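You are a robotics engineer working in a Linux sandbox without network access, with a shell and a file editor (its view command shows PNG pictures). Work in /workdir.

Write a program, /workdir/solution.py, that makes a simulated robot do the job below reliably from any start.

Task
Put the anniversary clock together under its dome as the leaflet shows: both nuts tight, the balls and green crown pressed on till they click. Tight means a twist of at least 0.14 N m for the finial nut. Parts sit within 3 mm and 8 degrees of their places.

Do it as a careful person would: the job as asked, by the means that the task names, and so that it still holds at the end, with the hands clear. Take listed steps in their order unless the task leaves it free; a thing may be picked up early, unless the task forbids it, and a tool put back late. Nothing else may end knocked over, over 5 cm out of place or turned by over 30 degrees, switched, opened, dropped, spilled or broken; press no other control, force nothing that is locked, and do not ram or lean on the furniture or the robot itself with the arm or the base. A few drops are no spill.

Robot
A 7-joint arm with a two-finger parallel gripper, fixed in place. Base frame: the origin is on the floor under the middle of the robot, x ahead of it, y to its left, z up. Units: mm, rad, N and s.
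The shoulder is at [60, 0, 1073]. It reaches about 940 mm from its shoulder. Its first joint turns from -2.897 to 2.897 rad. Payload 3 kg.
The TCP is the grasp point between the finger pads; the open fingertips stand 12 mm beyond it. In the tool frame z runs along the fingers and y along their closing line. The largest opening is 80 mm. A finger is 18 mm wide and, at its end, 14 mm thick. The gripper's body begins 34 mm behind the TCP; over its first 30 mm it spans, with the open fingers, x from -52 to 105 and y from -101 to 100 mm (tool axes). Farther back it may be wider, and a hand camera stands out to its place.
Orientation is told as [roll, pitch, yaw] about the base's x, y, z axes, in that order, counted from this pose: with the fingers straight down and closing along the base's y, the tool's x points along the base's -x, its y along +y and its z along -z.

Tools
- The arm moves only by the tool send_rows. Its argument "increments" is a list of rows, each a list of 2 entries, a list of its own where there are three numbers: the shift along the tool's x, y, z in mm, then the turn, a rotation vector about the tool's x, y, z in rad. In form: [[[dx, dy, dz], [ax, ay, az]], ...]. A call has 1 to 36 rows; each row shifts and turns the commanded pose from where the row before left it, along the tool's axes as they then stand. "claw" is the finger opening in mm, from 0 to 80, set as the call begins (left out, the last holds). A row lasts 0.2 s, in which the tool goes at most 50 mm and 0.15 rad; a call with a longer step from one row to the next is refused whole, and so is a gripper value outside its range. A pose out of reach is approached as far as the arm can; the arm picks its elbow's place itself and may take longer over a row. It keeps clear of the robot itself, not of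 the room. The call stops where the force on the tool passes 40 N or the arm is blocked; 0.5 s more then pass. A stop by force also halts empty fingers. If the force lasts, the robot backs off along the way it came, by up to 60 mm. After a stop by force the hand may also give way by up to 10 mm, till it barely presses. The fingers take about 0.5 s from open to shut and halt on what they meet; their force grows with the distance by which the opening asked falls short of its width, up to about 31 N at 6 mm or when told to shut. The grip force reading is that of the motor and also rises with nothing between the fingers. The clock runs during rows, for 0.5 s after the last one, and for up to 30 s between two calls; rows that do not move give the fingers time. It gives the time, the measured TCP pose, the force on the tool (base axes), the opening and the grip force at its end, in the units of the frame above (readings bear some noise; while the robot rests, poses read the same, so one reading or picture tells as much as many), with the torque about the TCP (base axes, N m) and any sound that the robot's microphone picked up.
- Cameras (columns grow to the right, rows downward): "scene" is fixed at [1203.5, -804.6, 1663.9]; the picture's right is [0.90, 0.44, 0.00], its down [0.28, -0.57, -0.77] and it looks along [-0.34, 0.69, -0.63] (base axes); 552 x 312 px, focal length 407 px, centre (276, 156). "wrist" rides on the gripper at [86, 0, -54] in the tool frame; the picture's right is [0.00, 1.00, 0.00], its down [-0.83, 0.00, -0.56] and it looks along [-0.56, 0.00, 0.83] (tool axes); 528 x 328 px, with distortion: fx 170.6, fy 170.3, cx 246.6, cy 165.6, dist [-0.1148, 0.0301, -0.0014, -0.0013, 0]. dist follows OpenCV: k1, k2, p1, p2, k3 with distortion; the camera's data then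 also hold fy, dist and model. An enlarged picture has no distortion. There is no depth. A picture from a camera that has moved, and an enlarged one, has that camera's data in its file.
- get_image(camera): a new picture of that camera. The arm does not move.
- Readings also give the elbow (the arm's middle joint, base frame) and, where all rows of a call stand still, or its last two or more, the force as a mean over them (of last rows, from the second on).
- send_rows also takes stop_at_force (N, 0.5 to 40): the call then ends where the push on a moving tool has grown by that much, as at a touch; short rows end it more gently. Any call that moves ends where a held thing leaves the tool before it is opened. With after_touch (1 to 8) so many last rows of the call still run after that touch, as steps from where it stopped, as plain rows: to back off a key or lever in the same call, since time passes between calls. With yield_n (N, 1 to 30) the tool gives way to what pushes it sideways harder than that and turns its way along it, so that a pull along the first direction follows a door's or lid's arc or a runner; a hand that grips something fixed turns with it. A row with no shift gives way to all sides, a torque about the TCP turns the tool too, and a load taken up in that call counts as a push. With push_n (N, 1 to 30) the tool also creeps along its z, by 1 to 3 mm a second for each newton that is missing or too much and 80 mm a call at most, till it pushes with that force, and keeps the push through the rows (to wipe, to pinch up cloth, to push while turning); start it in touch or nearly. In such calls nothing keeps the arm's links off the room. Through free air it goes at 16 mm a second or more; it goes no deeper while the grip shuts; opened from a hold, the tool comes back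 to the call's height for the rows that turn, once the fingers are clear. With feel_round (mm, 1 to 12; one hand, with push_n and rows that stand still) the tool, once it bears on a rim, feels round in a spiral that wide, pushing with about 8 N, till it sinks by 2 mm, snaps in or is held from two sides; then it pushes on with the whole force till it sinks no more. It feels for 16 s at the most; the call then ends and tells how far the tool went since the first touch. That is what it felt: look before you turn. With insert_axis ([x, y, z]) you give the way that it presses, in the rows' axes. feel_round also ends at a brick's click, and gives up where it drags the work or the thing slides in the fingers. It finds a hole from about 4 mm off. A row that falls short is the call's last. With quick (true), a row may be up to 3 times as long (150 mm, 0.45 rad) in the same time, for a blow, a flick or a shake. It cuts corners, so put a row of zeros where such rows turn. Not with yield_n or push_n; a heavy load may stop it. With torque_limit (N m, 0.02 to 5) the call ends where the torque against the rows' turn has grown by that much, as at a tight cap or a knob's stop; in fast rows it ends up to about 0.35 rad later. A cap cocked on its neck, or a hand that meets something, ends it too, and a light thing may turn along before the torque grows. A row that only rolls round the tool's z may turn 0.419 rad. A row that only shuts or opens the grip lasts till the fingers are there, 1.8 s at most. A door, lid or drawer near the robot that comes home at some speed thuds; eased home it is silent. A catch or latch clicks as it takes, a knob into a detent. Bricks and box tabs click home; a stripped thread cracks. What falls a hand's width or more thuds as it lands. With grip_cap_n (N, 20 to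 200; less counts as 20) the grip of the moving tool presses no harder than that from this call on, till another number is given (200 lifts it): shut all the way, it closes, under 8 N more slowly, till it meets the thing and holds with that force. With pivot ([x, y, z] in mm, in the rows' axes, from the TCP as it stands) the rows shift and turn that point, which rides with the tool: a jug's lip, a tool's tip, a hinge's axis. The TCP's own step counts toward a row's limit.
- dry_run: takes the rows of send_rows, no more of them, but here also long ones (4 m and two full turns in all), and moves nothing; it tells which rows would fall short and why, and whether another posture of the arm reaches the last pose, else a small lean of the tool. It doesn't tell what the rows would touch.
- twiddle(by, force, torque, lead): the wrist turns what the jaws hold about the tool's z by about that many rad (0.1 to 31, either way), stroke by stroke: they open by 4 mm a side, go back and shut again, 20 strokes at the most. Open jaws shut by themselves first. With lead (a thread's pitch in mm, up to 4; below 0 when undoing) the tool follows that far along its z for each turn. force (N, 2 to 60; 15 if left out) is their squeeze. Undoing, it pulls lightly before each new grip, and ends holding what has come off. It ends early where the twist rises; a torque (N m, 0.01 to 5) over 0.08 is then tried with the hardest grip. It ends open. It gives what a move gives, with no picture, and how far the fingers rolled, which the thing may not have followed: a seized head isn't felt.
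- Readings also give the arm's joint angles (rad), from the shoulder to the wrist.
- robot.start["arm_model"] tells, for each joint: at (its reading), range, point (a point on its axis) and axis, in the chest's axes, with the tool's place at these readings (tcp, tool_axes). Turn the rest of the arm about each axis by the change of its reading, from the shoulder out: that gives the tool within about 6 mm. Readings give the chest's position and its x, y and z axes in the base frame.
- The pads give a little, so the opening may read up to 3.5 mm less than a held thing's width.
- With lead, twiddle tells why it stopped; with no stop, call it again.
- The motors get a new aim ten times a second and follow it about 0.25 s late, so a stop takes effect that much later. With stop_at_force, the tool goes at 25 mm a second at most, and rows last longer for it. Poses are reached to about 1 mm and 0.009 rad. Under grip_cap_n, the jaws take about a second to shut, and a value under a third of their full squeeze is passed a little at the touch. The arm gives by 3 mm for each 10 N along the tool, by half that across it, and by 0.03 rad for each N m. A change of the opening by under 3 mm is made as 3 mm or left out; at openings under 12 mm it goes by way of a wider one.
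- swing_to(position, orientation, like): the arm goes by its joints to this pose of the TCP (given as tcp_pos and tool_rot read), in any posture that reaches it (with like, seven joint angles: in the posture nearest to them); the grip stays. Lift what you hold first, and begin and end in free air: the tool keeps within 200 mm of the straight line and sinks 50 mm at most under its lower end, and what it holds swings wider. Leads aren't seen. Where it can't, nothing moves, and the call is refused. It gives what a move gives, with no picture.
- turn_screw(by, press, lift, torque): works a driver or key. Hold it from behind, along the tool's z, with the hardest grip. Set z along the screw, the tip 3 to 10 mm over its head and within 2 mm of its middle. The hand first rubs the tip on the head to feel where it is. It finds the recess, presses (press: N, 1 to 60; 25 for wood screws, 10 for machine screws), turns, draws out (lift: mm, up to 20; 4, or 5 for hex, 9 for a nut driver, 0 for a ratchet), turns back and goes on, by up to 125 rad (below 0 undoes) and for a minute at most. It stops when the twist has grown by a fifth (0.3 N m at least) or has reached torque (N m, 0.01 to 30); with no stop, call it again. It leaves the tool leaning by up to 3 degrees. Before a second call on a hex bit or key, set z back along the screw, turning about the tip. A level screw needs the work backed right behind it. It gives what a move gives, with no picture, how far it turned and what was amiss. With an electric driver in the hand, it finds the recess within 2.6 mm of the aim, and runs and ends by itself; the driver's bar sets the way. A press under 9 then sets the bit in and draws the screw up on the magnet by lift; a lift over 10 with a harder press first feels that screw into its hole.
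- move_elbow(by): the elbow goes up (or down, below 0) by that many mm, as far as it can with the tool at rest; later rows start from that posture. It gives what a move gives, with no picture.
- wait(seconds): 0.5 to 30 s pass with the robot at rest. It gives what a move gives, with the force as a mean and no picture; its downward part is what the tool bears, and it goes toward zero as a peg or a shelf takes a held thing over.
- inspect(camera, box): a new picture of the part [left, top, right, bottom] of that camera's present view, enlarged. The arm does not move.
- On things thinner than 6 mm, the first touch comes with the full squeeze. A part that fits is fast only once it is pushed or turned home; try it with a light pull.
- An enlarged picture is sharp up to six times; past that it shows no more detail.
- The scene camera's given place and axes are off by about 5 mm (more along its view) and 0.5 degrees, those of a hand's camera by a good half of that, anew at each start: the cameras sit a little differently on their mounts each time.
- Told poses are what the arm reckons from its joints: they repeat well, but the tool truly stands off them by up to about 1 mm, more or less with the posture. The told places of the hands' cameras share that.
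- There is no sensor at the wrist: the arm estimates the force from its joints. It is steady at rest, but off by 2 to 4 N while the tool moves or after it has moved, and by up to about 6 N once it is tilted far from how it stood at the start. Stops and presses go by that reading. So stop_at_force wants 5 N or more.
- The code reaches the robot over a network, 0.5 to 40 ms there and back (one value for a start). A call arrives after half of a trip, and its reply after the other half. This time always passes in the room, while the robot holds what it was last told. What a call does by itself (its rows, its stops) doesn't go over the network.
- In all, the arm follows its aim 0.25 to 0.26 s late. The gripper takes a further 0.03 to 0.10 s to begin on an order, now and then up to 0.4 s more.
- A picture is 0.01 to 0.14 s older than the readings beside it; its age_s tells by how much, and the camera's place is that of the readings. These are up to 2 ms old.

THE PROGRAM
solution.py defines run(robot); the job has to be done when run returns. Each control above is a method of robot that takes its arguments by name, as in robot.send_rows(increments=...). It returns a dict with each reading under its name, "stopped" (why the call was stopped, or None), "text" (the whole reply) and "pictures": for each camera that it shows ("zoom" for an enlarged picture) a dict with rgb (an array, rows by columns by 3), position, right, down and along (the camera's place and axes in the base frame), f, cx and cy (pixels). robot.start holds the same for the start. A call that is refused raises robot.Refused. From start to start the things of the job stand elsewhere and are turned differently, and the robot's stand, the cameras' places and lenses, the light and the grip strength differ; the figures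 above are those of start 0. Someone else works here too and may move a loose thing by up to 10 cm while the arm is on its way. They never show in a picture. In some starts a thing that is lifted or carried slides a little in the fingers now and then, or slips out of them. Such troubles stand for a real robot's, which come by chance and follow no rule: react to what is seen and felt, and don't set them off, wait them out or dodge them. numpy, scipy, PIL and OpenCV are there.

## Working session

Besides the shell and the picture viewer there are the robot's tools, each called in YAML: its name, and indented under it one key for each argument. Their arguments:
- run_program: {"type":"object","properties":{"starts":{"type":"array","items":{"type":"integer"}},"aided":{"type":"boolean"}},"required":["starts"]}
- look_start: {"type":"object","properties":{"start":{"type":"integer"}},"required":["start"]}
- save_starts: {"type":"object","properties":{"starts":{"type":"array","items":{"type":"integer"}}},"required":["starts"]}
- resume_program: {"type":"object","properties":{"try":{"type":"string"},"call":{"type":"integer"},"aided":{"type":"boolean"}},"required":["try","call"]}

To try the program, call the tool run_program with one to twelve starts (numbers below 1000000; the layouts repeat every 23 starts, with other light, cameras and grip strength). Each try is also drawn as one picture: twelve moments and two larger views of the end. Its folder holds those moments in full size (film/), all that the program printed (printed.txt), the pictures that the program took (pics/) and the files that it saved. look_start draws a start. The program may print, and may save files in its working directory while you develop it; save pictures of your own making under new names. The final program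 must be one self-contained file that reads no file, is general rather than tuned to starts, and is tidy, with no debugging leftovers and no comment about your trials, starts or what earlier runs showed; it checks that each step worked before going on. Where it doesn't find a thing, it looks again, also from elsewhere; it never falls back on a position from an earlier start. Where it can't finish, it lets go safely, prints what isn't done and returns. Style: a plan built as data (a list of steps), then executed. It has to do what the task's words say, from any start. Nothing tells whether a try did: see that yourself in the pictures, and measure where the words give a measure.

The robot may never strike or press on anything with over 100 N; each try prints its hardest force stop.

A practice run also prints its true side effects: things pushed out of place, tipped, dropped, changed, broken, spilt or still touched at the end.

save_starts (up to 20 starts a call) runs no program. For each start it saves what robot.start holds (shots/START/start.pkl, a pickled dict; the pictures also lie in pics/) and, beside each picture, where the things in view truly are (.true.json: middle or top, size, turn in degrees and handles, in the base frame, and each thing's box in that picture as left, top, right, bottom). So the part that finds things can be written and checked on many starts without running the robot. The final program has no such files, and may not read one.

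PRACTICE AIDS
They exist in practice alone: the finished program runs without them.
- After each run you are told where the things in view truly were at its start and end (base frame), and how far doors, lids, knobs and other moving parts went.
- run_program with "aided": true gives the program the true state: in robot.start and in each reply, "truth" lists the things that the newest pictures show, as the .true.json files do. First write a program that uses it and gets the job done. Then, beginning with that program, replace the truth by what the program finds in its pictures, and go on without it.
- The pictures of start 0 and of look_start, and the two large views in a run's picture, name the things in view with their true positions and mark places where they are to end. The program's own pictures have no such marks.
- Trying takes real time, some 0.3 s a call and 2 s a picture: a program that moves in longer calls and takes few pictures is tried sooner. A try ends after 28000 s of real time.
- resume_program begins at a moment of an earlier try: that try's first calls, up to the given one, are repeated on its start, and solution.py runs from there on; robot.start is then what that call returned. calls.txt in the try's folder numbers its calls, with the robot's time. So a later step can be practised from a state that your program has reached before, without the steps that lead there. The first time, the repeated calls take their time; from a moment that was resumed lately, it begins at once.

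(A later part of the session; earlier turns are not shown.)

```bash
cd /workdir; cat src/j_worker.py
```

```text
# ---------------------------------------------------------------------------
# Handling the parts
# ---------------------------------------------------------------------------

LIGHT_TOUCH, HARDEST_PUSH = 6.0, 32.0
SIDE_GIVE = 0.18
TUMBLES = ((np.radians(66), 0), (np.radians(50), 3))
DEAR = 3.2
STRAYED = 5.5
NUDGES = [(0, 0, 0), (0, 0, 0), 1.5 * X, -1.5 * X, 1.5 * Y, -1.5 * Y]
NUT_SEAT, NUT_ROLL, NUT_PITCH = 109.6, 12 * np.pi, 1.0
NUT_TIGHT, NUT_TWIST, FIRM_STROKE = 0.14, 0.2, 1.2
NUT_TURNING = holds(Z * 6.4, 19, (0,), (7,))


@dataclass
class Fitting:
    """How a kind of part goes on. places: in the carrier's frame. travel: the way down its pin or rod.
    catch: how far short of its place it may be let go. finish: the skill that makes it fast.
    snug: whether its pin is worth feeling for. slides: how far it may be left to slide down a rod.
    further: how far past its place the hand goes on for a touch. leeway: how far past it still counts as on."""
    kind: Kind
    places: list
    travel: float
    catch: float
    finish: object
    snug: bool = True
    carrier: Kind = BASE
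    slides: tuple = (0,)
    further: float = 1.0
    leeway: float = 4.0


class Worker:
    def __init__(self, robot):
        self.arm, self.room = Arm(robot), Room()
        self.camera = Camera(robot, self.arm)
        self.planner = Planner(self.arm, self.camera, self.room)
        self.eyes = Eyes(self.arm, self.camera, self.room, self.planner)
        self.clicks_before = 0

    # ----- taking and letting go -----

    def close_on(self, thing, hold, access):
        """Bring the fingers from the hover pose to a hold, and shut them."""
        arm, goal = self.arm, thing.pose @ hold.pose
        if arm.follow([backed(goal, 25)], 20):
            goal = arm.trimmed(goal, backed(goal, 25))
            arm.follow(between(arm.aim, backed(goal, 6), 4) + between(backed(goal, 6), goal, 1.5), stop_at_force=TOUCH)
        if np.linalg.norm(arm.pose[:3, 3] - goal[:3, 3]) < 3:
            arm.grip(0)
            if max(hold.width - hold.play - 6, 1.5) < arm.opening < hold.width + 3:
                return
            arm.grip(access.opening)
        self.planner.failures.append(goal)
        arm.follow([backed(goal, access.hover)], 15)
        raise Trouble(f"the fingers did not get hold of the {thing.kind.name}")

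    def approach(self, access):
        """Go to the hover pose of an access, with the fingers ready for it."""
        self.arm.grip(access.opening)
        self.planner.travel(backed(access.pose, access.hover), access.angles)

    def take(self, thing, move):
        arm, room = self.arm, self.room
        self.approach(move.take)
        self.eyes.measure(thing)
        self.close_on(thing, move.hold, move.take)
        aside = carry(inverse(arm.pose), (thing.pose @ move.hold.pose)[:3, 3])[1]
        width = move.hold.width - move.hold.play * (arm.opening < move.hold.width - 6)
        room.held, room.grasp = thing, Hold(inverse(thing.pose) @ arm.pose @ frame(Y * aside), width)
        thing.built = False
        arm.follow(self.planner.way_up(), 20)
        self.check_grip()

    def has_slipped(self):
        """Whether the held thing has left the fingers; it is then noted as lost."""
        thing = self.room.held
        thing.pose = self.arm.pose @ inverse(self.room.grasp.pose)
        if self.arm.opening < max(self.room.grasp.width - 8, 1.5):
            self.room.lose(thing)
        return self.room.held is None

    def check_grip(self):
        name = self.room.held.kind.name
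        if self.has_slipped():
            raise Trouble(f"the {name} slipped out of the fingers")

    def lower(self, goal, travel, further):
        """Lower the held part, slowly where it may meet something. A stage at the height of the one before makes up
        for the arm's miss there; the dome, which no pin guides, is set down anew till it lands on its place.
        Tells how far above the goal the part came to rest."""
        arm, aim, last_height = self.arm, goal, None
        underside = inverse(self.room.grasp.pose)[:3, 3]
        stages = [(travel + 4, 8, TOUCH), (travel + 4, 2, TOUCH), (max(travel - 5, -further), 0.8, LIGHT_TOUCH)]
        stages += [(12, 5, TOUCH)] * ((travel > 25) + (travel > 100)) + [(-further, 1.5, TOUCH)] * (travel - 5 > -further)
        for height, stride, force in stages:
            if height == last_height:
                aim = arm.trimmed(aim, raised(goal, height), underside)
            arm.follow([raised(aim, height)], stride, stop_at_force=force)
            last_height = height
            if arm.reply["stopped"]:
                break
        for _ in range(3 * (travel > 100)):
            miss = carry(goal, underside) - carry(arm.pose, underside)
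            if miss[2] > -5 and 0.7 < gap(miss, (0, 0)) < 4:
                aim = shifted(aim, miss * (0.8, 0.8, 0))
                arm.follow([raised(aim, 6 - miss[2])], 2, stop_at_force=15)
                arm.follow([raised(aim, -further)], 1.5, stop_at_force=TOUCH)
        reached = arm.pose[2, 3]
        if reached - arm.aim[2, 3] > 1:
            arm.follow([raised(arm.aim, reached - arm.aim[2, 3])])
        self.check_grip()
        return reached - goal[2, 3]

    def insert(self, fitting, goal, travel):
        """Lower the held part onto its pin or rod, feeling for a snug one. Tells whether it went on."""
        arm, part = self.arm, self.room.held
        height = self.lower(goal, travel, fitting.further)
        if fitting.snug and (part.righted or part.kind is not BALL):
            for urge in (lambda: arm.follow([raised(arm.aim, -height - 1)], 0.8, stop_at_force=TOUCH), arm.feel):
                if height >= fitting.catch:
                    urge()
                    self.check_grip()
                    height = arm.pose[2, 3] - goal[2, 3]
        return -fitting.leeway < height < fitting.catch and gap(arm.pose[:3, 3], goal[:3, 3]) < STRAYED

    def let_go(self, access):
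        self.arm.grip(access.opening)
        self.room.held = None
        self.arm.follow([backed(self.arm.aim, access.hover)], 12)

    def put_down(self, move):
        """Stand the held thing on the table."""
        thing = self.room.held
        goal = move.seat.pose @ self.room.grasp.pose
        self.planner.travel(raised(goal, 40), move.put.angles)
        self.check_grip()
        if thing.kind.falls:
            self.eyes.check_held()
            goal = move.seat.pose @ self.room.grasp.pose
        self.lower(goal, 4, 2.0)
        self.let_go(move.put)
        thing.pose, thing.doubt = raised(move.seat.pose, -move.seat.slide), 3.0

    def ways_aside(self, thing):
        """The resting turns and holds with which to move a loose thing, the best first. A fallen one is stood up, or
        else brought nearer as it lies; another is taken by the very fingertips, if need be."""
        if thing.fallen:
            yield UPRIGHT, thing.kind.righting
            yield frame(turn=Y * thing.tilt), thing.kind.righting
        else:
            rest = min(thing.kind.rests, key=lambda turn: abs(turn[2, 2] - thing.pose[2, 2]))
            yield rest, thing.kind.holds + pinches(thing)
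            yield rest, pinches(thing, range(0, 360, 5), range(-50, 51, 5), (7.5, 10))

    def put_aside(self, thing):
        """Move a loose thing to a free spot from where it is easier to take. Tells whether there was a way."""
        for rest, choices in self.ways_aside(thing):
            move = self.planner.move(thing, self.planner.table_seats(thing, rest), choices)
            if move is not None:
                self.take(thing, move)
                self.put_down(move)
                return True
        return False

    def clear_round(self, part):
        """Move aside the nearest loose part that may keep the hand from this one."""
        others = [other for other in self.eyes.neighbours(part) if other.kind.holds]
        for other in sorted(others, key=lambda other: distance_from(other, [part.middle])[0] - 0.5 * other.kind.shape.high[2]):
            self.eyes.measure(other, 2)
            if self.put_aside(other):
                return

    def empty_hand(self):
        """Put down whatever is in the hand; from just over the table, where the hand can't get lower."""
        thing = self.room.held
        if thing is not None and not self.has_slipped():
            for drop, rest in itertools.product((0, 5, 12, 25), thing.kind.rests + (LYING,) * bool(thing.kind.falls)):
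                seats = [replace(seat, pose=raised(seat.pose, drop), slide=drop) for seat in self.planner.table_seats(thing, rest)]
                move = self.planner.move(thing, seats, [self.room.grasp])
                if move is not None:
                    return self.put_down(move)
            raise NoWay(f"there is no place to put the {thing.kind.name} down")

    def regain(self):
        """After a trouble: free the hand, and find what is lost."""
        room = self.room
        self.empty_hand()
        while room.lost:
            thing = room.lost[0]
            self.arm.grip(80)
            surplus = [kind for kind in SMALL_PARTS if len(room.all(kind)) > kind.count]
            if thing.members or not self.eyes.look_among(thing, surplus):
                self.eyes.find_again(thing)
            room.lost.pop(0)

    # ----- building parts in -----

    def free_seats(self, fitting):
        carrier = self.room.all(fitting.carrier)[0]
        taken = [thing.pose[:3, 3] for thing in self.room.all(fitting.kind) if thing.built]
        poses = [carrier.pose @ place for place in fitting.places]
        return [Seat(raised(pose, slide), fitting.travel - slide, slide / 40, slide) for pose in poses
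                for slide in fitting.slides if all(gap(pose[:3, 3], point) > 12 for point in taken)]

    def best_move(self, part, seats):
        """The best move of a part to a seat. One that is the same at both ends is noted with the better end up."""
        poses = [part.pose]
        if part.kind.either_way_up and part.tilt > 1:
            poses.append(part.pose @ frame(2 * part.kind.shape.middle, Y * np.pi))
        best, best_pose = None, part.pose
        for part.pose in poses:
            move = self.planner.move(part, seats, part.kind.holds)
            if move is not None and (best is None or move.cost < best.cost):
                best, best_pose = move, part.pose
        part.pose = best_pose
        return best

    def measured(self, kind):
        """The base or the pendulum with all that is fixed to it, newly measured."""
        group = self.room.group(kind)
        self.eyes.measure(group, 2)
        return group

    def fetch(self, kind, seats):
        """Take a part of this kind in a hold that suits one of the seats."""
        parts = self.room.loose(kind)
        moves = [self.best_move(part, seats) if len(parts) > 1 else None for part in parts]
        part = parts[np.argmin([move.cost if move else np.inf for move in moves])]
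        self.eyes.measure(part, 2)
        for _ in range(2):
            if part.fallen and self.put_aside(part):
                self.eyes.measure(part, 2)
        move = self.best_move(part, seats)
        if (move is None or move.cost - move.seat.cost > DEAR) and self.put_aside(part):
            self.eyes.measure(part, 2)
            move = self.best_move(part, seats)
        if move is None:
            self.clear_round(part)
            raise NoWay(f"there was no way to bring the {kind.name} to its place")
        self.take(part, move)
        self.eyes.check_held()
        return part, self.planner.move(part, seats, [self.room.grasp]) or move

    def bring(self, fitting):
        """Fetch a part and leave it on its pin or rod."""
        arm, room = self.arm, self.room
        carrier = self.measured(fitting.carrier)
        if fitting.kind is BALL:
            carrier = self.offer_pin(fitting, carrier)
        part, move = self.fetch(fitting.kind, self.free_seats(fitting))
        seat, place = move.seat, inverse(carrier.pose) @ move.seat.pose
        self.planner.travel(raised(seat.pose @ room.grasp.pose, seat.travel + 35), move.put.angles)
        self.clicks_before = arm.clicks
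        for nudge in NUDGES[:2 if part.kind is BALL else None]:
            self.check_grip()
            if not self.eyes.check_held():
                raise Trouble(f"the {part.kind.name} does not show in the fingers")
            self.eyes.measure(carrier)
            goal = shifted(carrier.pose @ place @ room.grasp.pose, nudge)
            if self.insert(fitting, goal, seat.travel):
                self.let_go(move.put)
                part.pose, part.built, part.doubt = raised(carrier.pose @ place, -seat.slide), True, 0.0
                return part
            arm.follow([raised(goal, seat.travel + 35)], 8)
        if part.kind is BALL:
            self.right_ball(part)
        else:
            self.planner.failures.append(goal)
        raise Trouble(f"the {part.kind.name} did not go on")

    def assemble(self, fitting):
        waiting = [part for part in self.room.all(fitting.kind) if part.built and not part.fast]
        part = waiting[0] if waiting else self.bring(fitting)
        fitting.finish(self, part)
        part.fast = True

    def see_seated(self, part):
        """Check by eye that a part has gone all the way down."""
        height = self.eyes.height_over(part)
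        if height > 2.5:
            self.ease_down(part, height)
            raise Trouble(f"the {part.kind.name} stood too high")

    def ease_down(self, part, height):
        """Take hold of a part that hangs on its pin or rod, and feel it further down."""
        seated, part.pose = part.pose, raised(part.pose, height)
        try:
            found = self.planner.reach(part, part.kind.holds)
            if found is not None:
                hold, access = found
                self.approach(access)
                self.close_on(part, hold, access)
                self.arm.feel()
                self.let_go(access)
        finally:
            part.pose = seated

    def press_home(self, part):
        """Push straight down on a part with the shut fingertips, giving way to side forces, till it clicks."""
        arm = self.arm
        height = self.eyes.height_over(part)
        if arm.clicks > self.clicks_before:
            return
        top = Z * (part.kind.shape.high[2] + max(height, 1.5) + 3)
        found = self.planner.reach(part, holds(top, 0, (0,), (12,)) + holds(top, 0, (0,), (12,), cost=0.3, asides=(-4, 4))
                                   + holds(top, 0, (-6, 6), (12,), cost=3))
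        if found is None:
            raise NoWay(f"there is no way to press on the {part.kind.name}")
        goal = part.pose @ found[0].pose
        self.approach(found[1])
        arm.follow([raised(goal, 10)], 15)
        arm.follow([arm.trimmed(goal, raised(goal, 10))], 4, rest=2, stop_at_force=TOUCH)
        idle = arm.force
        for _ in range(30):
            push = arm.force - idle
            if arm.clicks > self.clicks_before or push[2] > HARDEST_PUSH or arm.reply["stopped"]:
                break
            arm.follow([shifted(arm.aim, [*(SIDE_GIVE * push[:2]), -1.0])], rest=2)
        arm.follow([raised(goal, 4), backed(goal, found[1].hover)], 10)
        if arm.clicks == self.clicks_before:
            raise Trouble(f"the {part.kind.name} did not click")

    def clear_sweep(self, nut):
        """Move aside the loose parts that the hand would sweep over as it turns a nut."""
        for other in self.room.standing(*self.room.built()):
            obstacle = Obstacles([other], self.room.table)
            if other.kind.holds and min(obstacle.clearance(hand_shape(30), nut.pose @ hold.pose) for hold in NUT_TURNING) < 8:
                self.eyes.measure(other, 2)
                self.put_aside(other)

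    def grasp_nut(self, nut):
        """Shut the fingers on a nut from above, with the wrist free to roll on. Tells the access that was used."""
        postures = self.planner.postures([nut.pose @ hold.pose for hold in NUT_TURNING])[0]
        found = self.planner.reach(nut, [hold for hold, angles in zip(NUT_TURNING, postures)
                                         if angles[6] < self.arm.joints.high[6] - FIRM_STROKE - 0.1])
        if found is None:
            raise NoWay("there is no way to turn the nut")
        hold, access = found
        self.approach(access)
        self.eyes.measure(self.room.group(BASE))
        self.close_on(nut, hold, access)
        return access

    def twiddle_home(self):
        """Turn the held nut till the twist rises, after all its turns or twice running."""
        rolled, rose = 0.0, False
        while rolled < NUT_ROLL + 6 and self.arm.opening > 10:
            reply = self.arm.call("twiddle", by=25 if rolled < 10 else 31, force=15, torque=NUT_TWIST, lead=NUT_PITCH)
            roll, rose_before, rose = abs(reply["fingers rolled"]), rose, "torque" in str(reply["stopped"])
            rolled += max(roll, 3)
            if rose and (rolled > NUT_ROLL - 4 or rose_before):
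                return

    def wrench(self, access):
        """Turn the held nut on with the hardest grip, and let go. Tells the twist that it withstood, where it stood
        so firm as to force the fingers off its flats; else zero."""
        arm = self.arm
        openings, twists = [arm.opening], [arm.twist] * 2
        while len(openings) <= 12 and arm.follow([arm.aim @ frame(turn=Z * FIRM_STROKE / 12)], rest=1):
            openings.append(arm.opening)
            twists.append(arm.twist)
        arm.grip(access.opening)
        idle = []
        for _ in range(4):
            arm.follow([], rest=1)
            idle.append(arm.twist)
        self.let_go(access)
        forced = max(openings[np.argmin(openings):]) - min(openings) > 0.55
        return forced * (np.convolve(twists, (0.5, 0.5), "valid").max() - np.mean(idle))

    def screw_down(self, nut):
        """Run a nut down its rod from above, and draw it tight."""
        self.clear_sweep(nut)
        self.measured(BASE)
        nut.pose = raised(nut.pose, self.eyes.height_over(nut, 8))
        access = self.grasp_nut(nut)
        self.twiddle_home()
        self.let_go(access)
        nut.pose = raised(nut.pose, self.room.table + NUT_SEAT - nut.pose[2, 3])
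        self.measured(BASE)
        if self.eyes.height_over(nut) > 2.5:
            raise Trouble("the nut did not run down")
        for _ in range(4):
            twist = self.wrench(self.grasp_nut(nut))
            if twist > NUT_TIGHT + 0.03:
                print(f"the nut withstood {twist:.2f} N m")
                return
        raise Trouble("the nut is not tight")

    # ----- a ball that does not lie on its flat -----

    def tumble(self, ball, hole):
        """Take a ball and put it down again, turned so as to bring its hole as far down as one hold allows."""
        centre, height = BALL_SHAPE.solids[0].at, Z * BALL_SHAPE.solids[0].radius
        ball.pose = frame((*ball.middle[:2], self.room.table) + height, Z * heading(hole)) @ inverse(centre)
        seats = [Seat(frame(spot + height, Z * yaw) @ frame(turn=Y * min(angle_between(hole, -Z), most)) @ inverse(centre), cost=cost)
                 for most, cost in TUMBLES for spot in self.planner.free_spots(ball) for yaw in np.radians(range(0, 360, 45))]
        move = self.planner.move(ball, seats, holds(Z * 8.3, 19, range(-39, 40, 3), (8,), (0, 180)))
        if move is None:
            return self.put_aside(ball)
        self.take(ball, move)
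        self.put_down(move)
        ball.pose = frame([*ball.middle[:2], self.room.table])

    def right_ball(self, ball):
        """Put the held ball down in the open, and turn it over till its hole shows from no side.
        One that seemed right before and still did not go on is first tipped, so as to bring its hole to light."""
        self.empty_hand()
        if ball.righted:
            ball.righted = False
            self.eyes.measure(ball, 2)
            self.tumble(ball, X)
        for _ in range(6):
            hole = self.eyes.hole_of(ball)
            if hole is None:
                ball.righted = True
                return
            self.tumble(ball, hole)

    # ----- the pendulum's turn -----

    def pendulum_yaw(self):
        base, pendulum = self.room.all(BASE)[0], self.room.all(PENDULUM)[0]
        return heading((inverse(base.pose) @ pendulum.pose)[:3, 0])

    def turn_pendulum(self, pendulum, angle):
        """Turn the pendulum on its pin by its head, with the hand's width passing between the rods."""
        arm, room, planner = self.arm, self.room, self.planner
        head = room.all(PENDULUM)[0]
        choices = holds(Z * 48, 14.7, (0, -12, 12), (6,), np.degrees(np.array([0, np.pi]) - self.pendulum_yaw() - angle / 2))
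        ways = [[turned(head.pose @ hold.pose, Z * share * angle, head.pose[:3, 3]) for share in np.linspace(0, 1, 7)]
                for hold in choices]
        others = planner.obstacles(*pendulum.members)
        for hold, way, cost in zip(choices, ways, planner.postures(np.array(ways))[1].max(1)):
            hold.cost = cost + 10 * max(3 - min(others.clearance(hand_shape(28), pose) for pose in way), 0)
        found = planner.reach(head, [hold for hold in choices if hold.cost < 20])
        if found is None:
            raise NoWay("there is no way to turn the pendulum")
        hold, access = found
        self.approach(access)
        self.eyes.measure(pendulum)
        self.close_on(head, hold, access)
        start = arm.aim
        arm.follow([turned(start, Z * share * angle, head.pose[:3, 3]) for share in np.linspace(0, 1, 16)[1:]], 25, rest=2)
        room.put(pendulum, turned(pendulum.pose, Z * turn_between(start, arm.aim)[2]))
        self.let_go(access)
        return self.measured(PENDULUM)

    def offer_pin(self, fitting, pendulum):
        """Turn the pendulum till a bare pin stands where the hand gets at it between the rods."""
        def offered(angle):
            seats = [turned(seat.pose, Z * angle, pendulum.pose[:3, 3]) for seat in self.free_seats(fitting)]
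            return any(self.planner.reach(Thing(BALL, pose), BALL.holds) for pose in seats)

        for _ in range(3):
            if offered(0):
                break
            askew = (self.pendulum_yaw() + np.pi / 4) % (np.pi / 2) - np.pi / 4
            pendulum = self.turn_pendulum(pendulum, (np.pi / 2 if offered(np.pi / 2) else -np.pi / 2) - askew)
        return pendulum

    def square_pendulum(self):
        """Leave the pendulum's arms along and across the line of the rods."""
        self.measured(BASE)
        pendulum = self.measured(PENDULUM)
        for _ in range(3):
            askew = (self.pendulum_yaw() + np.pi / 4) % (np.pi / 2) - np.pi / 4
            if abs(askew) < np.radians(3):
                return
            pendulum = self.turn_pendulum(pendulum, -askew)
        raise Trouble("the pendulum stands askew")

    # ----- before and after -----

    def survey(self):
        self.eyes.survey()

    def make_room(self, fittings):
        """Move aside the parts that the growing clock would shut in."""
        room, clock = self.room, []
        for index, fitting in enumerate(fittings):
            gone = [thing for earlier in fittings[:index] for thing in room.loose(earlier.kind)]
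            for part in room.loose(fitting.kind):
                if clock and distance_from(room.all(BASE)[0], [part.middle])[0] < 130:
                    present, room.things = room.things, room.standing(*gone) + clock
                    shut_in = self.planner.reach(part, part.kind.holds, LIFT) is None
                    room.things = present
                    if shut_in:
                        self.eyes.measure(part, 2)
                        self.put_aside(part)
            clock += [Thing(fitting.kind, room.all(BASE)[0].pose @ place) for place in fitting.places]

    def look_over(self, kinds):
        """Check through the dome that these parts still stand in their places."""
        for part in [part for kind in kinds for part in self.room.all(kind)]:
            if not part.built or self.eyes.height_over(part) > 2.5:
                raise Trouble(f"the {part.kind.name} is out of its place")

    def stand_clear(self):
        self.arm.grip(80)
        self.eyes.overlook(self.arm.angles[0], 450)

    def give_up(self):
        """Let go of what is in the hand as safely as can be, and draw back."""
        try:
            self.empty_hand()
            self.stand_clear()
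        except Trouble as trouble:
            print(f"could not stand clear: {trouble}")
```

```bash
cd /workdir; cat src/i_eyes.py; cat src/y_plan.py; cat src/b_parts.py
```

```text
# ---------------------------------------------------------------------------
# Looking: over the whole table, and at single things from close by
# ---------------------------------------------------------------------------

AGREES, SURE = 0.25, 0.47
OVERVIEW_HEIGHT = 390.0
OVERVIEW_BOXES = [(left, top, left + 200, top + 124) for left in (47, 247) for top in (0, 120)]


def sit_in_fingers(thing, view, tool):
    """How well a picture agrees with the pose that suits the held part best, and that pose. The part may have slid
    down or swung about the closing line; the platform, held by its pins, may also have twisted."""
    shape, pads, closing = thing.kind.shape, carry(tool, Z * 3.5), tool[:3, 1]
    slides = np.arange(-10, np.clip(0.6 * shape.radius, 14, 30), 0.4)[:, None] * unit(closing * closing[2] - Z)
    swing, best = 0.05 * (thing.kind is not BALL), (-np.inf, None)
    searches = [(closing, 4, swing / 10), (closing, 20, swing / 10)] if swing else [(closing, 0, 0.0)]
    for axis, count, twist in searches + [(tool[:3, 2], 12, swing)] * (thing.kind is PLATFORM):
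        pose = best_match(shape, swung(thing.pose, axis, pads, min(1.2 / shape.radius, 0.06), count), [view], slides, 0.3)
        pose, (support,) = refine(shape, pose, [view], [2, 0.2, 2, twist, swing, twist], tool[:3, :3], pads)
        best = max(best, (support, pose), key=lambda entry: entry[0])
        if support > (0.76 if thing.kind is PLATFORM else 0.62):
            break
    return best


class Eyes:
    def __init__(self, arm, camera, room, planner):
        self.arm, self.camera, self.room, self.planner = arm, camera, room, planner
        self.foot = np.array([*arm.joints.shoulder[:2], room.table])
        self.sector = self.table_sector(View(arm.robot.start["pictures"]["scene"]))

    def table_sector(self, view):
        """The first and last heading from the robot under which the table, the bluest thing there, lies in reach."""
        headings = np.radians(np.arange(-150, 151, 2))
        pixels = view.project(self.foot + np.arange(350, 901, 25)[:, None] * np.array([[level(way)] for way in headings]))
        blue = sample(view.tones, pixels)[..., 1] < np.percentile(view.tones[..., 1], 8) + 0.13
        found = headings[(blue & view.shows(pixels)).mean(1) > 0.25]
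        return (found.min(), found.max()) if len(found) > 15 else (headings.min(), headings.max())

    def overlook(self, way, distance):
        self.planner.travel(hand_at(self.foot + level(way) * distance + Z * OVERVIEW_HEIGHT, way, 0.3))
        self.camera.take()

    def chart(self, first, last, distance):
        """Picture the table from a row of high viewpoints between two headings."""
        ways = np.linspace(first, last, int(np.ceil((last - first) / 0.45)) + 1)
        views = []
        for way in ways if self.arm.angles[0] < ways.mean() else ways[::-1]:
            self.overlook(way, distance)
            views += [self.camera.take(box) for box in OVERVIEW_BOXES]
        return Chart(views, table_tones(views), self.room.table)

    def charts(self, near=None):
        """Charts from ever other viewpoints, the first round a given point, each with the score to ask for in it."""
        if near is not None:
            way = heading(near - self.foot)
            yield self.chart(way - 0.25, way + 0.25, np.clip(gap(near, self.foot) - 30, 400, 640)), 1.0
        for inset, distance in ((0.2, 585), (0.05, 640), (0.35, 450)):
            yield self.chart(self.sector[0] + inset, self.sector[1] - inset, distance), 0.65

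    def survey(self):
        """Learn how the camera sits, and find everything on the table."""
        arm, camera, room = self.arm, self.camera, self.room
        arm.follow([raised(arm.pose, max(room.table + OVERVIEW_HEIGHT - arm.pose[2, 3], 0))])
        self.overlook(np.mean(self.sector), 585)
        for opening in (24, 80):
            arm.grip(opening)
            camera.sight_fingers()
        camera.find_fingers()
        camera.calibrate()
        wanted = sum(SEARCH_ROUNDS, ())
        for chart, least in self.charts():
            room.bare_points = np.r_[room.bare_points, chart.bare_points()]
            search(chart, room, wanted, least)
            if not room.missing(wanted):
                break
        if room.missing(PARTS):
            raise Trouble("not found: " + ", ".join(kind.name for kind in room.missing(PARTS)))
        base = room.all(BASE)[0]
        views = [self.look_at(base) for _ in self.tour(base, 3, 260)]
        base.pose = camera.calibrate(self.locate(base, views)[0], views)
        base.built, base.fast, base.doubt = True, True, 0.0
        for thing in room.standing(base):
            thing.pose = raised(thing.pose, base.pose[2, 3] - room.table)
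        room.table = base.pose[2, 3]

    def find_again(self, thing):
        """Search for a lost thing, first where it last was."""
        room = self.room
        for chart, least in self.charts(thing.middle):
            if thing.members:
                clock = room.group(BASE)
                chart.cover(room.standing(*room.built()))
                score, found = max(candidates(chart, clock.kind, room) or [(0, None)], key=lambda entry: entry[0])
                if score > least:
                    twins = [found.pose @ quarter(k) for k in (0, 2)]
                    room.put(clock, min(twins, key=lambda pose: angle_between(pose[:3, 0], clock.pose[:3, 0])))
                    return
            else:
                search(chart, room, [lost.kind for lost in room.lost], least)
                if not room.missing([thing.kind]) or thing.kind in SMALL_PARTS and self.look_among(thing, SMALL_PARTS):
                    return
        raise Trouble(f"the {thing.kind.name} can't be found")

    def look_among(self, thing, kinds):
        """Look closely at the parts that were only glimpsed, till one turns out to be the lost thing. Tells whether one did."""
        room = self.room
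        glimpsed = [other for kind in kinds for other in room.loose(kind) if other.doubt >= GLIMPSED]
        for other in sorted(glimpsed, key=lambda other: gap(other.middle, thing.middle)):
            if room.missing([thing.kind]) and not self.confirm(other):
                room.lose(other)
        return not room.missing([thing.kind])

    def tour(self, thing, count, distance=None, **options):
        """Take the hand to some viewpoints on the thing, pausing at each."""
        viewpoints = self.planner.viewpoints(thing, distance or 150 + 1.2 * thing.kind.shape.radius, **options)
        for pose, angles in itertools.islice(viewpoints, count + 4):
            try:
                self.planner.travel(pose, angles)
            except NoWay:
                continue
            yield pose
            count -= 1
            if not count:
                return

    def look_at(self, thing, border=12):
        """An enlarged picture of the thing from where the hand is."""
        view = self.camera.aimed_at(thing.corners, border)
        if self.room.held:
            self.room.held.pose = self.camera.tool_in(view) @ inverse(self.room.grasp.pose)
        view.screens += [(other.kind.shape, other.pose) for other in self.room.things
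                         if other is not thing and other not in thing.members and other.kind is not DOME]
        return view

    def in_sight(self, thing):
        points = carry(thing.pose, thing.kind.shape.skin[::5])
        return self.camera.lens.shows(self.camera.pixels_from(self.arm.pose, points)).mean() > (
            0.2 if thing.kind is LEAFLET else 0.6)

    def neighbours(self, thing):
        """The loose things that the hand comes near when it takes this one."""
        return [other for other in self.room.standing(thing, *self.room.built())
                if distance_from(other, [thing.middle])[0] < (125 if other.kind.shape.high[2] > 40 else 45)]

    def locate(self, thing, views):
        """The pose near its present one in which a standing thing suits the pictures best, and how well each agrees.
        Beside the board or the rest, the platform may lean on it or lie flat."""
        shape, spin = thing.looks, 1.0 * (thing.kind.turns < ROUND or thing.tilt > 0.1)
        level_pose = frame(thing.pose[:3, 3], Z * heading(thing.pose[:3, 0]))

        def fitted(pose, sink, lean):
            pose = best_match(shape, swung(pose, Z, thing.middle, 1.3 / shape.radius, 4 if spin else 0), views,
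                              flat_grid(8, 0.5), 0.7 if len(views) > 1 else 0.4)
            slips = [own_slip(shape, pose, view) for view in views] if len(views) > 1 else None
            return refine(shape, pose, views, [3, 3, sink, lean, lean, spin * 3 / shape.radius], reaches=(0.8, 0.5, 0.3),
                          slips=slips, slacks=[0.6] * len(views) if slips else None)

        if thing.kind is PLATFORM and not thing.built and props_under(thing, self.room.things):
            pose, supports = fitted(fitted(thing.pose, 2.0, 0.05)[0], 2.0, 0.05)
            if Thing(PLATFORM, pose).corners[:, 2].min() > self.room.table - 3.5:
                return pose, supports
            return fitted(raised(level_pose, self.room.table - level_pose[2, 3]), 0.3, 0.0)
        if thing.fallen:
            return fitted(thing.pose, 1.0, 0.05)
        if any(member.kind is PENDULUM for member in thing.members):
            return fitted(level_pose, 0.7, 0.01)
        return fitted(thing.pose, 0.7 if thing.built or thing.kind is BASE else 0.3, 0.0)

    def recognise(self, kinds, point, views):
        """The part of one of these kinds, lying in any way near a point, that suits the pictures best, and how well."""
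        place, found = np.array([*point[:2], self.room.table]), []
        for kind in kinds:
            poses = [shifted(pose, place) for rest in kind.rests + kind.falls
                     for group in yaw_groups(kind, rest) for pose in group]
            props = props_under(Thing(kind, poses[0]), self.room.standing())
            thing = Thing(kind, identify(kind, poses, views, props)[1], doubt=1.0)
            thing.pose, supports = self.locate(thing, views)
            found.append((thing, np.mean(supports)))
        return max(found, key=lambda entry: entry[1])

    def measure(self, thing, viewpoints=0):
        """Measure a thing and its neighbours from some new viewpoints, or else from where the hand is.
        What seems to be gone gets a look of its own before it counts as lost."""
        watched = {other: [] for other in [thing] + self.neighbours(thing)}
        for _ in self.tour(thing, viewpoints) if viewpoints else [None]:
            for other, views in watched.items():
                if other is thing or self.in_sight(other):
                    views.append(self.look_at(other))
        if not watched[thing]:
            if thing.doubt >= GLIMPSED:
                self.room.lose(thing)
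            raise NoWay(f"there is no view of the {thing.kind.name}")
        gone = [other for other, views in watched.items() if views and not self.update(other, views)]
        doubted = [other for other in gone if other is not thing or not viewpoints]
        here, angles = self.arm.aim, self.arm.angles
        gone = [other for other in gone if other not in doubted or not self.confirm(other)]
        for other in gone:
            self.room.lose(other)
        if gone:
            raise Trouble(f"the {gone[0].kind.name} is not where it was")
        if doubted and not viewpoints:
            self.planner.travel(here, angles)

    def confirm(self, thing):
        """Give a thing a look of its own. Tells whether it shows."""
        views = [self.look_at(thing) for _ in self.tour(thing, 2)]
        return bool(views) and self.update(thing, views)

    def update(self, thing, views):
        """Note the pose that the pictures give; through the held dome, only a plain change.
        Tells whether they show the thing there. Another part that it was taken for is noted instead."""
        views = [view for view in views if len(view.outline(thing.looks, thing.pose)[0]) > 25]
        if not views:
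            return True
        pose, supports = self.locate(thing, views)
        alike, sure = (SMALL_PARTS, SURE) if thing.kind in SMALL_PARTS else ([thing.kind], SURE + 0.2 * thing.fallen)
        if (thing.kind in SMALL_PARTS or thing.kind.falls) and not thing.built and np.mean(supports) < sure:
            if len(views) == 1 and thing.doubt >= GLIMPSED:
                return False
            other, support = self.recognise(alike, thing.middle, views) if len(views) > 1 else (None, 0)
            if support > max(SURE, np.mean(supports) + 0.15):
                if any(overlap(other, known) for known in self.room.standing(thing)):
                    return False
                if other.kind is not thing.kind:
                    self.room.things.append(other)
                    return False
                pose, supports = other.pose, [support]
        if supports[-1] < (AGREES if np.mean(supports) > AGREES else SURE) and np.mean(supports) < 1.5 * AGREES:
            return False
        if self.room.held not in self.room.all(DOME) or gap(pose[:3, 3], thing.pose[:3, 3]) > 5:
            self.room.put(thing, pose)
        thing.doubt = min(thing.doubt, 0.5 if len(views) > 1 else 1.5)
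        return True

    def check_held(self):
        """Measure how the held part sits in the fingers. Tells whether it shows there."""
        thing = self.room.held
        thing.pose = self.arm.pose @ inverse(self.room.grasp.pose)
        view = self.look_at(thing, 20)
        tool = self.camera.tool_in(view)
        support, pose = sit_in_fingers(thing, view, tool)
        if support > AGREES:
            thing.pose, self.room.grasp = pose, Hold(inverse(pose) @ tool, self.room.grasp.width)
        return support > AGREES

    def height_over(self, part, highest=12.0):
        """How far above its noted pose a built-in part shows. Raises where it doesn't show there at all."""
        shape, views = part.kind.shape, [self.look_at(part, 20)]
        shifts = grid(*[np.arange(-1, 1.1, 0.5)] * 2, np.arange(-3, highest + 0.1, 0.5))
        for again in range(3):
            if again:
                self.measure(self.room.group(PENDULUM if part.kind in (PENDULUM, BALL) else BASE), 2)
                views = [self.look_at(part, 20) for _ in self.tour(part, 1 + again)]
            pose = best_match(shape, [part.pose], views, shifts * (1 + again, 1 + again, 1), 0.3)
            height = pose[2, 3] - part.pose[2, 3]
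            if edge_support(shape, pose, views)[0] > AGREES and (abs(height) < 1.6 or again):
                return height
        self.room.lose(part)
        raise Trouble(f"the {part.kind.name} is not on the clock")

    def hole_of(self, ball):
        """The way that a ball's hole points; None where it shows from no side."""
        self.measure(ball, 2)
        views = [self.look_at(ball) for _ in self.tour(ball, 2)]
        views += [self.look_at(ball) for _ in self.tour(ball, 8, 200, pitches=(-0.2, -0.35), row=0.45)]
        hole, support = find_hole(ball.pose, views)
        return hole if support > 0.36 else None


# ---------------------------------------------------------------------------
# The plan, in the leaflet's order
# ---------------------------------------------------------------------------

ATTEMPTS = 12


def on_rods(height):
    return [frame((side * ROD_X, 0, height)) for side in (-1, 1)]


FIT_PENDULUM = Fitting(PENDULUM, [frame(Z * 34.7)], 25.3, 8, Worker.see_seated)
FIT_BALL = Fitting(BALL, [quarter(k) @ frame((PIN_CIRCLE, 0, 4.9)) for k in range(4)], 9.4, 4.5, Worker.press_home,
                   carrier=PENDULUM)
FIT_FOOT = Fitting(FOOT, on_rods(PLINTH_TOP), 90, 15, Worker.see_seated, snug=False, slides=(0, 25, 47, 60))
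FIT_PILLAR = Fitting(PILLAR, on_rods(43), 78, 15, Worker.see_seated, snug=False, slides=(0, 25, 50))
FIT_PLATFORM = Fitting(PLATFORM, [frame(Z * 105)], 16, 6, Worker.see_seated, snug=False)
FIT_NUT = Fitting(NUT, on_rods(116), 5, 3.6, Worker.screw_down, further=3.5, leeway=2)
FIT_MOVEMENT = Fitting(MOVEMENT, [frame(Z * 109.6) @ quarter(k) for k in (0, 2)], 9.5, 4, Worker.see_seated)
FIT_CROWN = Fitting(CROWN, [frame(Z * 183.6)], 8.2, 5, Worker.press_home)
FIT_DOME = Fitting(DOME, [frame(Z * 22)], 195, 7, Worker.see_seated, snug=False, further=8, leeway=11)

PLAN = [
    ("find the parts", Worker.survey),
    ("make room round the base", Worker.make_room, [FIT_FOOT, FIT_PILLAR, FIT_PLATFORM, FIT_NUT, FIT_MOVEMENT, FIT_CROWN]),
    ("put the pendulum on the centre pin", Worker.assemble, FIT_PENDULUM),
    *[(f"press ball {number} onto the pendulum", Worker.assemble, FIT_BALL) for number in (1, 2, 3, 4)],
    ("square the pendulum", Worker.square_pendulum),
    *[(f"put foot {number} on its rod", Worker.assemble, FIT_FOOT) for number in (1, 2)],
    *[(f"put pillar {number} on its rod", Worker.assemble, FIT_PILLAR) for number in (1, 2)],
    ("lay the platform on the pillars", Worker.assemble, FIT_PLATFORM),
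    *[(f"screw nut {number} tight", Worker.assemble, FIT_NUT) for number in (1, 2)],
    ("stand the movement on the platform", Worker.assemble, FIT_MOVEMENT),
    ("press the crown onto the movement", Worker.assemble, FIT_CROWN),
    ("set the dome over the clock", Worker.assemble, FIT_DOME),
    ("look the clock over", Worker.look_over, [MOVEMENT, CROWN]),
    ("stand clear", Worker.stand_clear),
]


def carry_out(worker, name, action, *arguments):
    """Do one step, trying again after a trouble. Tells whether it is done."""
    for _ in range(ATTEMPTS):
        try:
            worker.regain()
            action(worker, *arguments)
            print(f"done: {name}")
            return True
        except Trouble as trouble:
            print(f"trouble ({name}): {trouble}")
    return False


def run(robot):
    worker = Worker(robot)
    for index, step in enumerate(PLAN):
        if not carry_out(worker, *step):
            worker.give_up()
            print("not done: " + "; ".join(name for name, *_ in PLAN[index:]))
            return


# ---------------------------------------------------------------------------
# The kit and what else stands on the table. A part's z is its axis as built, from its underside.
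# ---------------------------------------------------------------------------

ROD_X, ROD_TOP, PLINTH_TOP = 48.0, 121.0, 31.0
PIN_CIRCLE, BOARD_TOP = 26.0, 10.7


def pin(radius, bottom, top, x=0.0, y=0.0):
    return Lathe([(radius, bottom), (radius, top - 1.1), (radius - 1.1, top)], frame((x, y, 0)), smooth=(0, 1))


def stadium(half_length, radius):
    return np.r_[circle(radius, 11, (half_length - radius, 0), -np.pi / 2, np.pi / 2),
                 circle(radius, 11, (radius - half_length, 0), np.pi / 2, 1.5 * np.pi)]


def quarter(index):
    return frame(turn=Z * index * np.pi / 2)


BASE_SHAPE = Shape(
    [Lathe([(81.6, 0), (81.6, 8.5), (75, 21.1), (64.75, 21.11), (64.75, 27.4), (61.8, PLINTH_TOP)], smooth=(0, 1, 3)),
     Lathe([(6.2, PLINTH_TOP), (6.2, 33.8)], smooth=(0,)), pin(2.2, 33.8, 60)]
    + [Lathe([(3, PLINTH_TOP), (3, 105), (3, ROD_TOP - 1.2), (1.8, ROD_TOP)], frame(X * side * ROD_X), smooth=(0, 2))
       for side in (-1, 1)], step=2.0)
PENDULUM_SHAPE = Shape(
    [Lathe([(10, 0), (10, 5.7), (5.2, 9.9), (5.2, 40), (7.35, 43.1), (7.35, 52.6), (3, 57.8)], smooth=(0, 3))]
    + [solid for k in range(4) for solid in (
        Lathe([(5.95, 0), (5.95, 4.9)], quarter(k) @ frame(X * PIN_CIRCLE)),
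        pin(2.25, 4.9, 14.3, *level(k * np.pi / 2)[:2] * PIN_CIRCLE),
        Prism(rectangle(7, 3.05, (15, 0)), 0.5, 3.5, quarter(k)))], step=1.0)
BALL_SHAPE = Shape([Sphere(9.8, frame(Z * 8.3))], step=0.5)
LOOSE_BALL_SHAPE = Shape(BALL_SHAPE.solids, [Horizon(*BALL_SHAPE.solids)], step=0.5)
BALL_MOUTH = ((5.9, 8.2), (4.1, 8.2), (2.7, 6.7))
FOOT_SHAPE = Shape([Lathe([(10.5, 0), (10.5, 12)])], [Rings([(5.35, 0), (5.35, 12)])], step=0.8)
PILLAR_SHAPE = Shape([Lathe([(7.9, 0), (7.9, 62)])], [Rings([(5.3, 0), (5.3, 62)])], step=1.0)
PLATFORM_SHAPE = Shape([Prism(stadium(60, 17), 0, 4.1), pin(2.45, 4.1, 14, -13), pin(2.45, 4.1, 14, 13)],
                       [Rings([(4.3, 0), (4.3, 4.1)], frame(X * side * ROD_X)) for side in (-1, 1)], step=1.5)
NUT_SHAPE = Shape([Lathe([(9.55, 0), (9.55, 12.9), (5.4, 15.9), (6.9, 20.9), (1.3, 30)])], [Rings([(4.55, 0)])], step=0.7)
MOVEMENT_SHAPE = Shape(
    [Lathe([(29, -15.9), (30, -14.9), (30, 11.2), (31.8, 11.3), (31.8, 15.7), (29.1, 16.9)],
           frame(Z * 41, X * np.pi / 2), smooth=(2,)),
     Prism(rectangle(23.5, 14.4), 0, 12), Lathe([(7, 70), (7, 74)], smooth=(0,)), pin(2.4, 74, 82.2)], step=1.5)
CROWN_SHAPE = Shape([Lathe([(8.45, 0), (8.45, 11.1), (4.2, 13.2)], smooth=(2,)), Sphere(7.25, frame(Z * 19.3)),
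                     Lathe([(3, 25.6), (0.4, 31.2)], smooth=(0, 1))], [Rings([(3.9, 0)])], step=0.7)
DOME_SHAPE = Shape(
    [Lathe([(69, 0), (69, 2.5)], smooth=(0,)), Lathe([(67.3, 2.5), (67.3, 145.3)], smooth=(0, 1)),
     Sphere(67.3, frame(Z * 145.3)),
     Lathe([(11.7, 209.5), (11.7, 212.7), (5.3, 216.2), (5.3, 221.3), (11.45, 225.6), (11.45, 235), (6, 240.3)],
           smooth=(0,))], step=2.0, through=[Rings([(67, 2.5)])])
BOARD_SHAPE = Shape([Prism(rectangle(110, 55), 0, BOARD_TOP)]
                    + [pin(2.4, BOARD_TOP, 19, x, y) for x in (-75, -25, 25, 75) for y in (-26, 26)], step=3.0)
REST_SHAPE = Shape([Prism(rectangle(60, 30), 0, 5.2)] + [Prism(rectangle(4, 30, (x, 0)), 5.2, 17) for x in (-34, 34)],
                   step=2.0)
LEAFLET_SHAPE = Shape([Prism(rectangle(211, 152, (0, 152)), -2, 0, frame(Z * 2, X * np.pi / 3))], step=6.0)


def across_hand(outline, low, high):
    """A solid with an (x, z) outline in the tool's frame, between two places on the closing line."""
    return Prism(outline, -max(low, high), -min(low, high), frame(turn=X * np.pi / 2))


def finger_solids(side, face):
    tip = [(-9, -6), (9, -6), (9, 10.5), (7.5, 12), (-7.5, 12), (-9, 10.5)]
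    return [across_hand(outline, side * (face + inner), side * (face + outer)) for outline, inner, outer in (
        (tip, 0, 14.5), (rectangle(10, 4.5, (0, -10.5)), 9, 21), (rectangle(11, 9.5, (0, -24.5)), 11, 26))]


FINGERS = {side: Shape(finger_solids(side, 0)) for side in (-1, 1)}
FINGER_LINES = {side: Shape([Prism(rectangle(7, 4, (0, side * 5)), -4, 11)], [Strokes(np.array([
    [(8.87, 9.45, -4.87), (8.87, 9.45, 10)], [(9.17, 14.32, -4.87), (9.17, 14.32, 10)],
    [(7.37, 2, 12), (7.37, 12.8, 12)], [(-7.67, 2, -4.87), (-7.67, 7.45, -4.87)]]) * (1, side, 1))], 0.5, True)
    for side in (-1, 1)}
PALM = Shape([across_hand([(-29, -112), (29, -112), (24.5, -70), (20.5, -45), (15.5, -34), (-15.5, -34),
                           (-20.5, -45), (-24.5, -70)], -102, 102)])


@functools.cache
def hand_shape(opening):
    """The gripper with its camera, in the tool's frame."""
    return Shape(PALM.solids + finger_solids(-1, opening / 2) + finger_solids(1, opening / 2) + [
        Prism(rectangle(11, 15, (-41, 0)), -84, -45),
        across_hand([(90, -83), (110, -68), (94, -47), (74, -61)], -15, 15),
        across_hand([(28, -99), (82, -76), (78, -65), (24, -88)], -6, 6),
        Lathe([(45, -200), (45, -108)]), Prism(rectangle(36, 30, (0, -62)), -152, -108)])
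```

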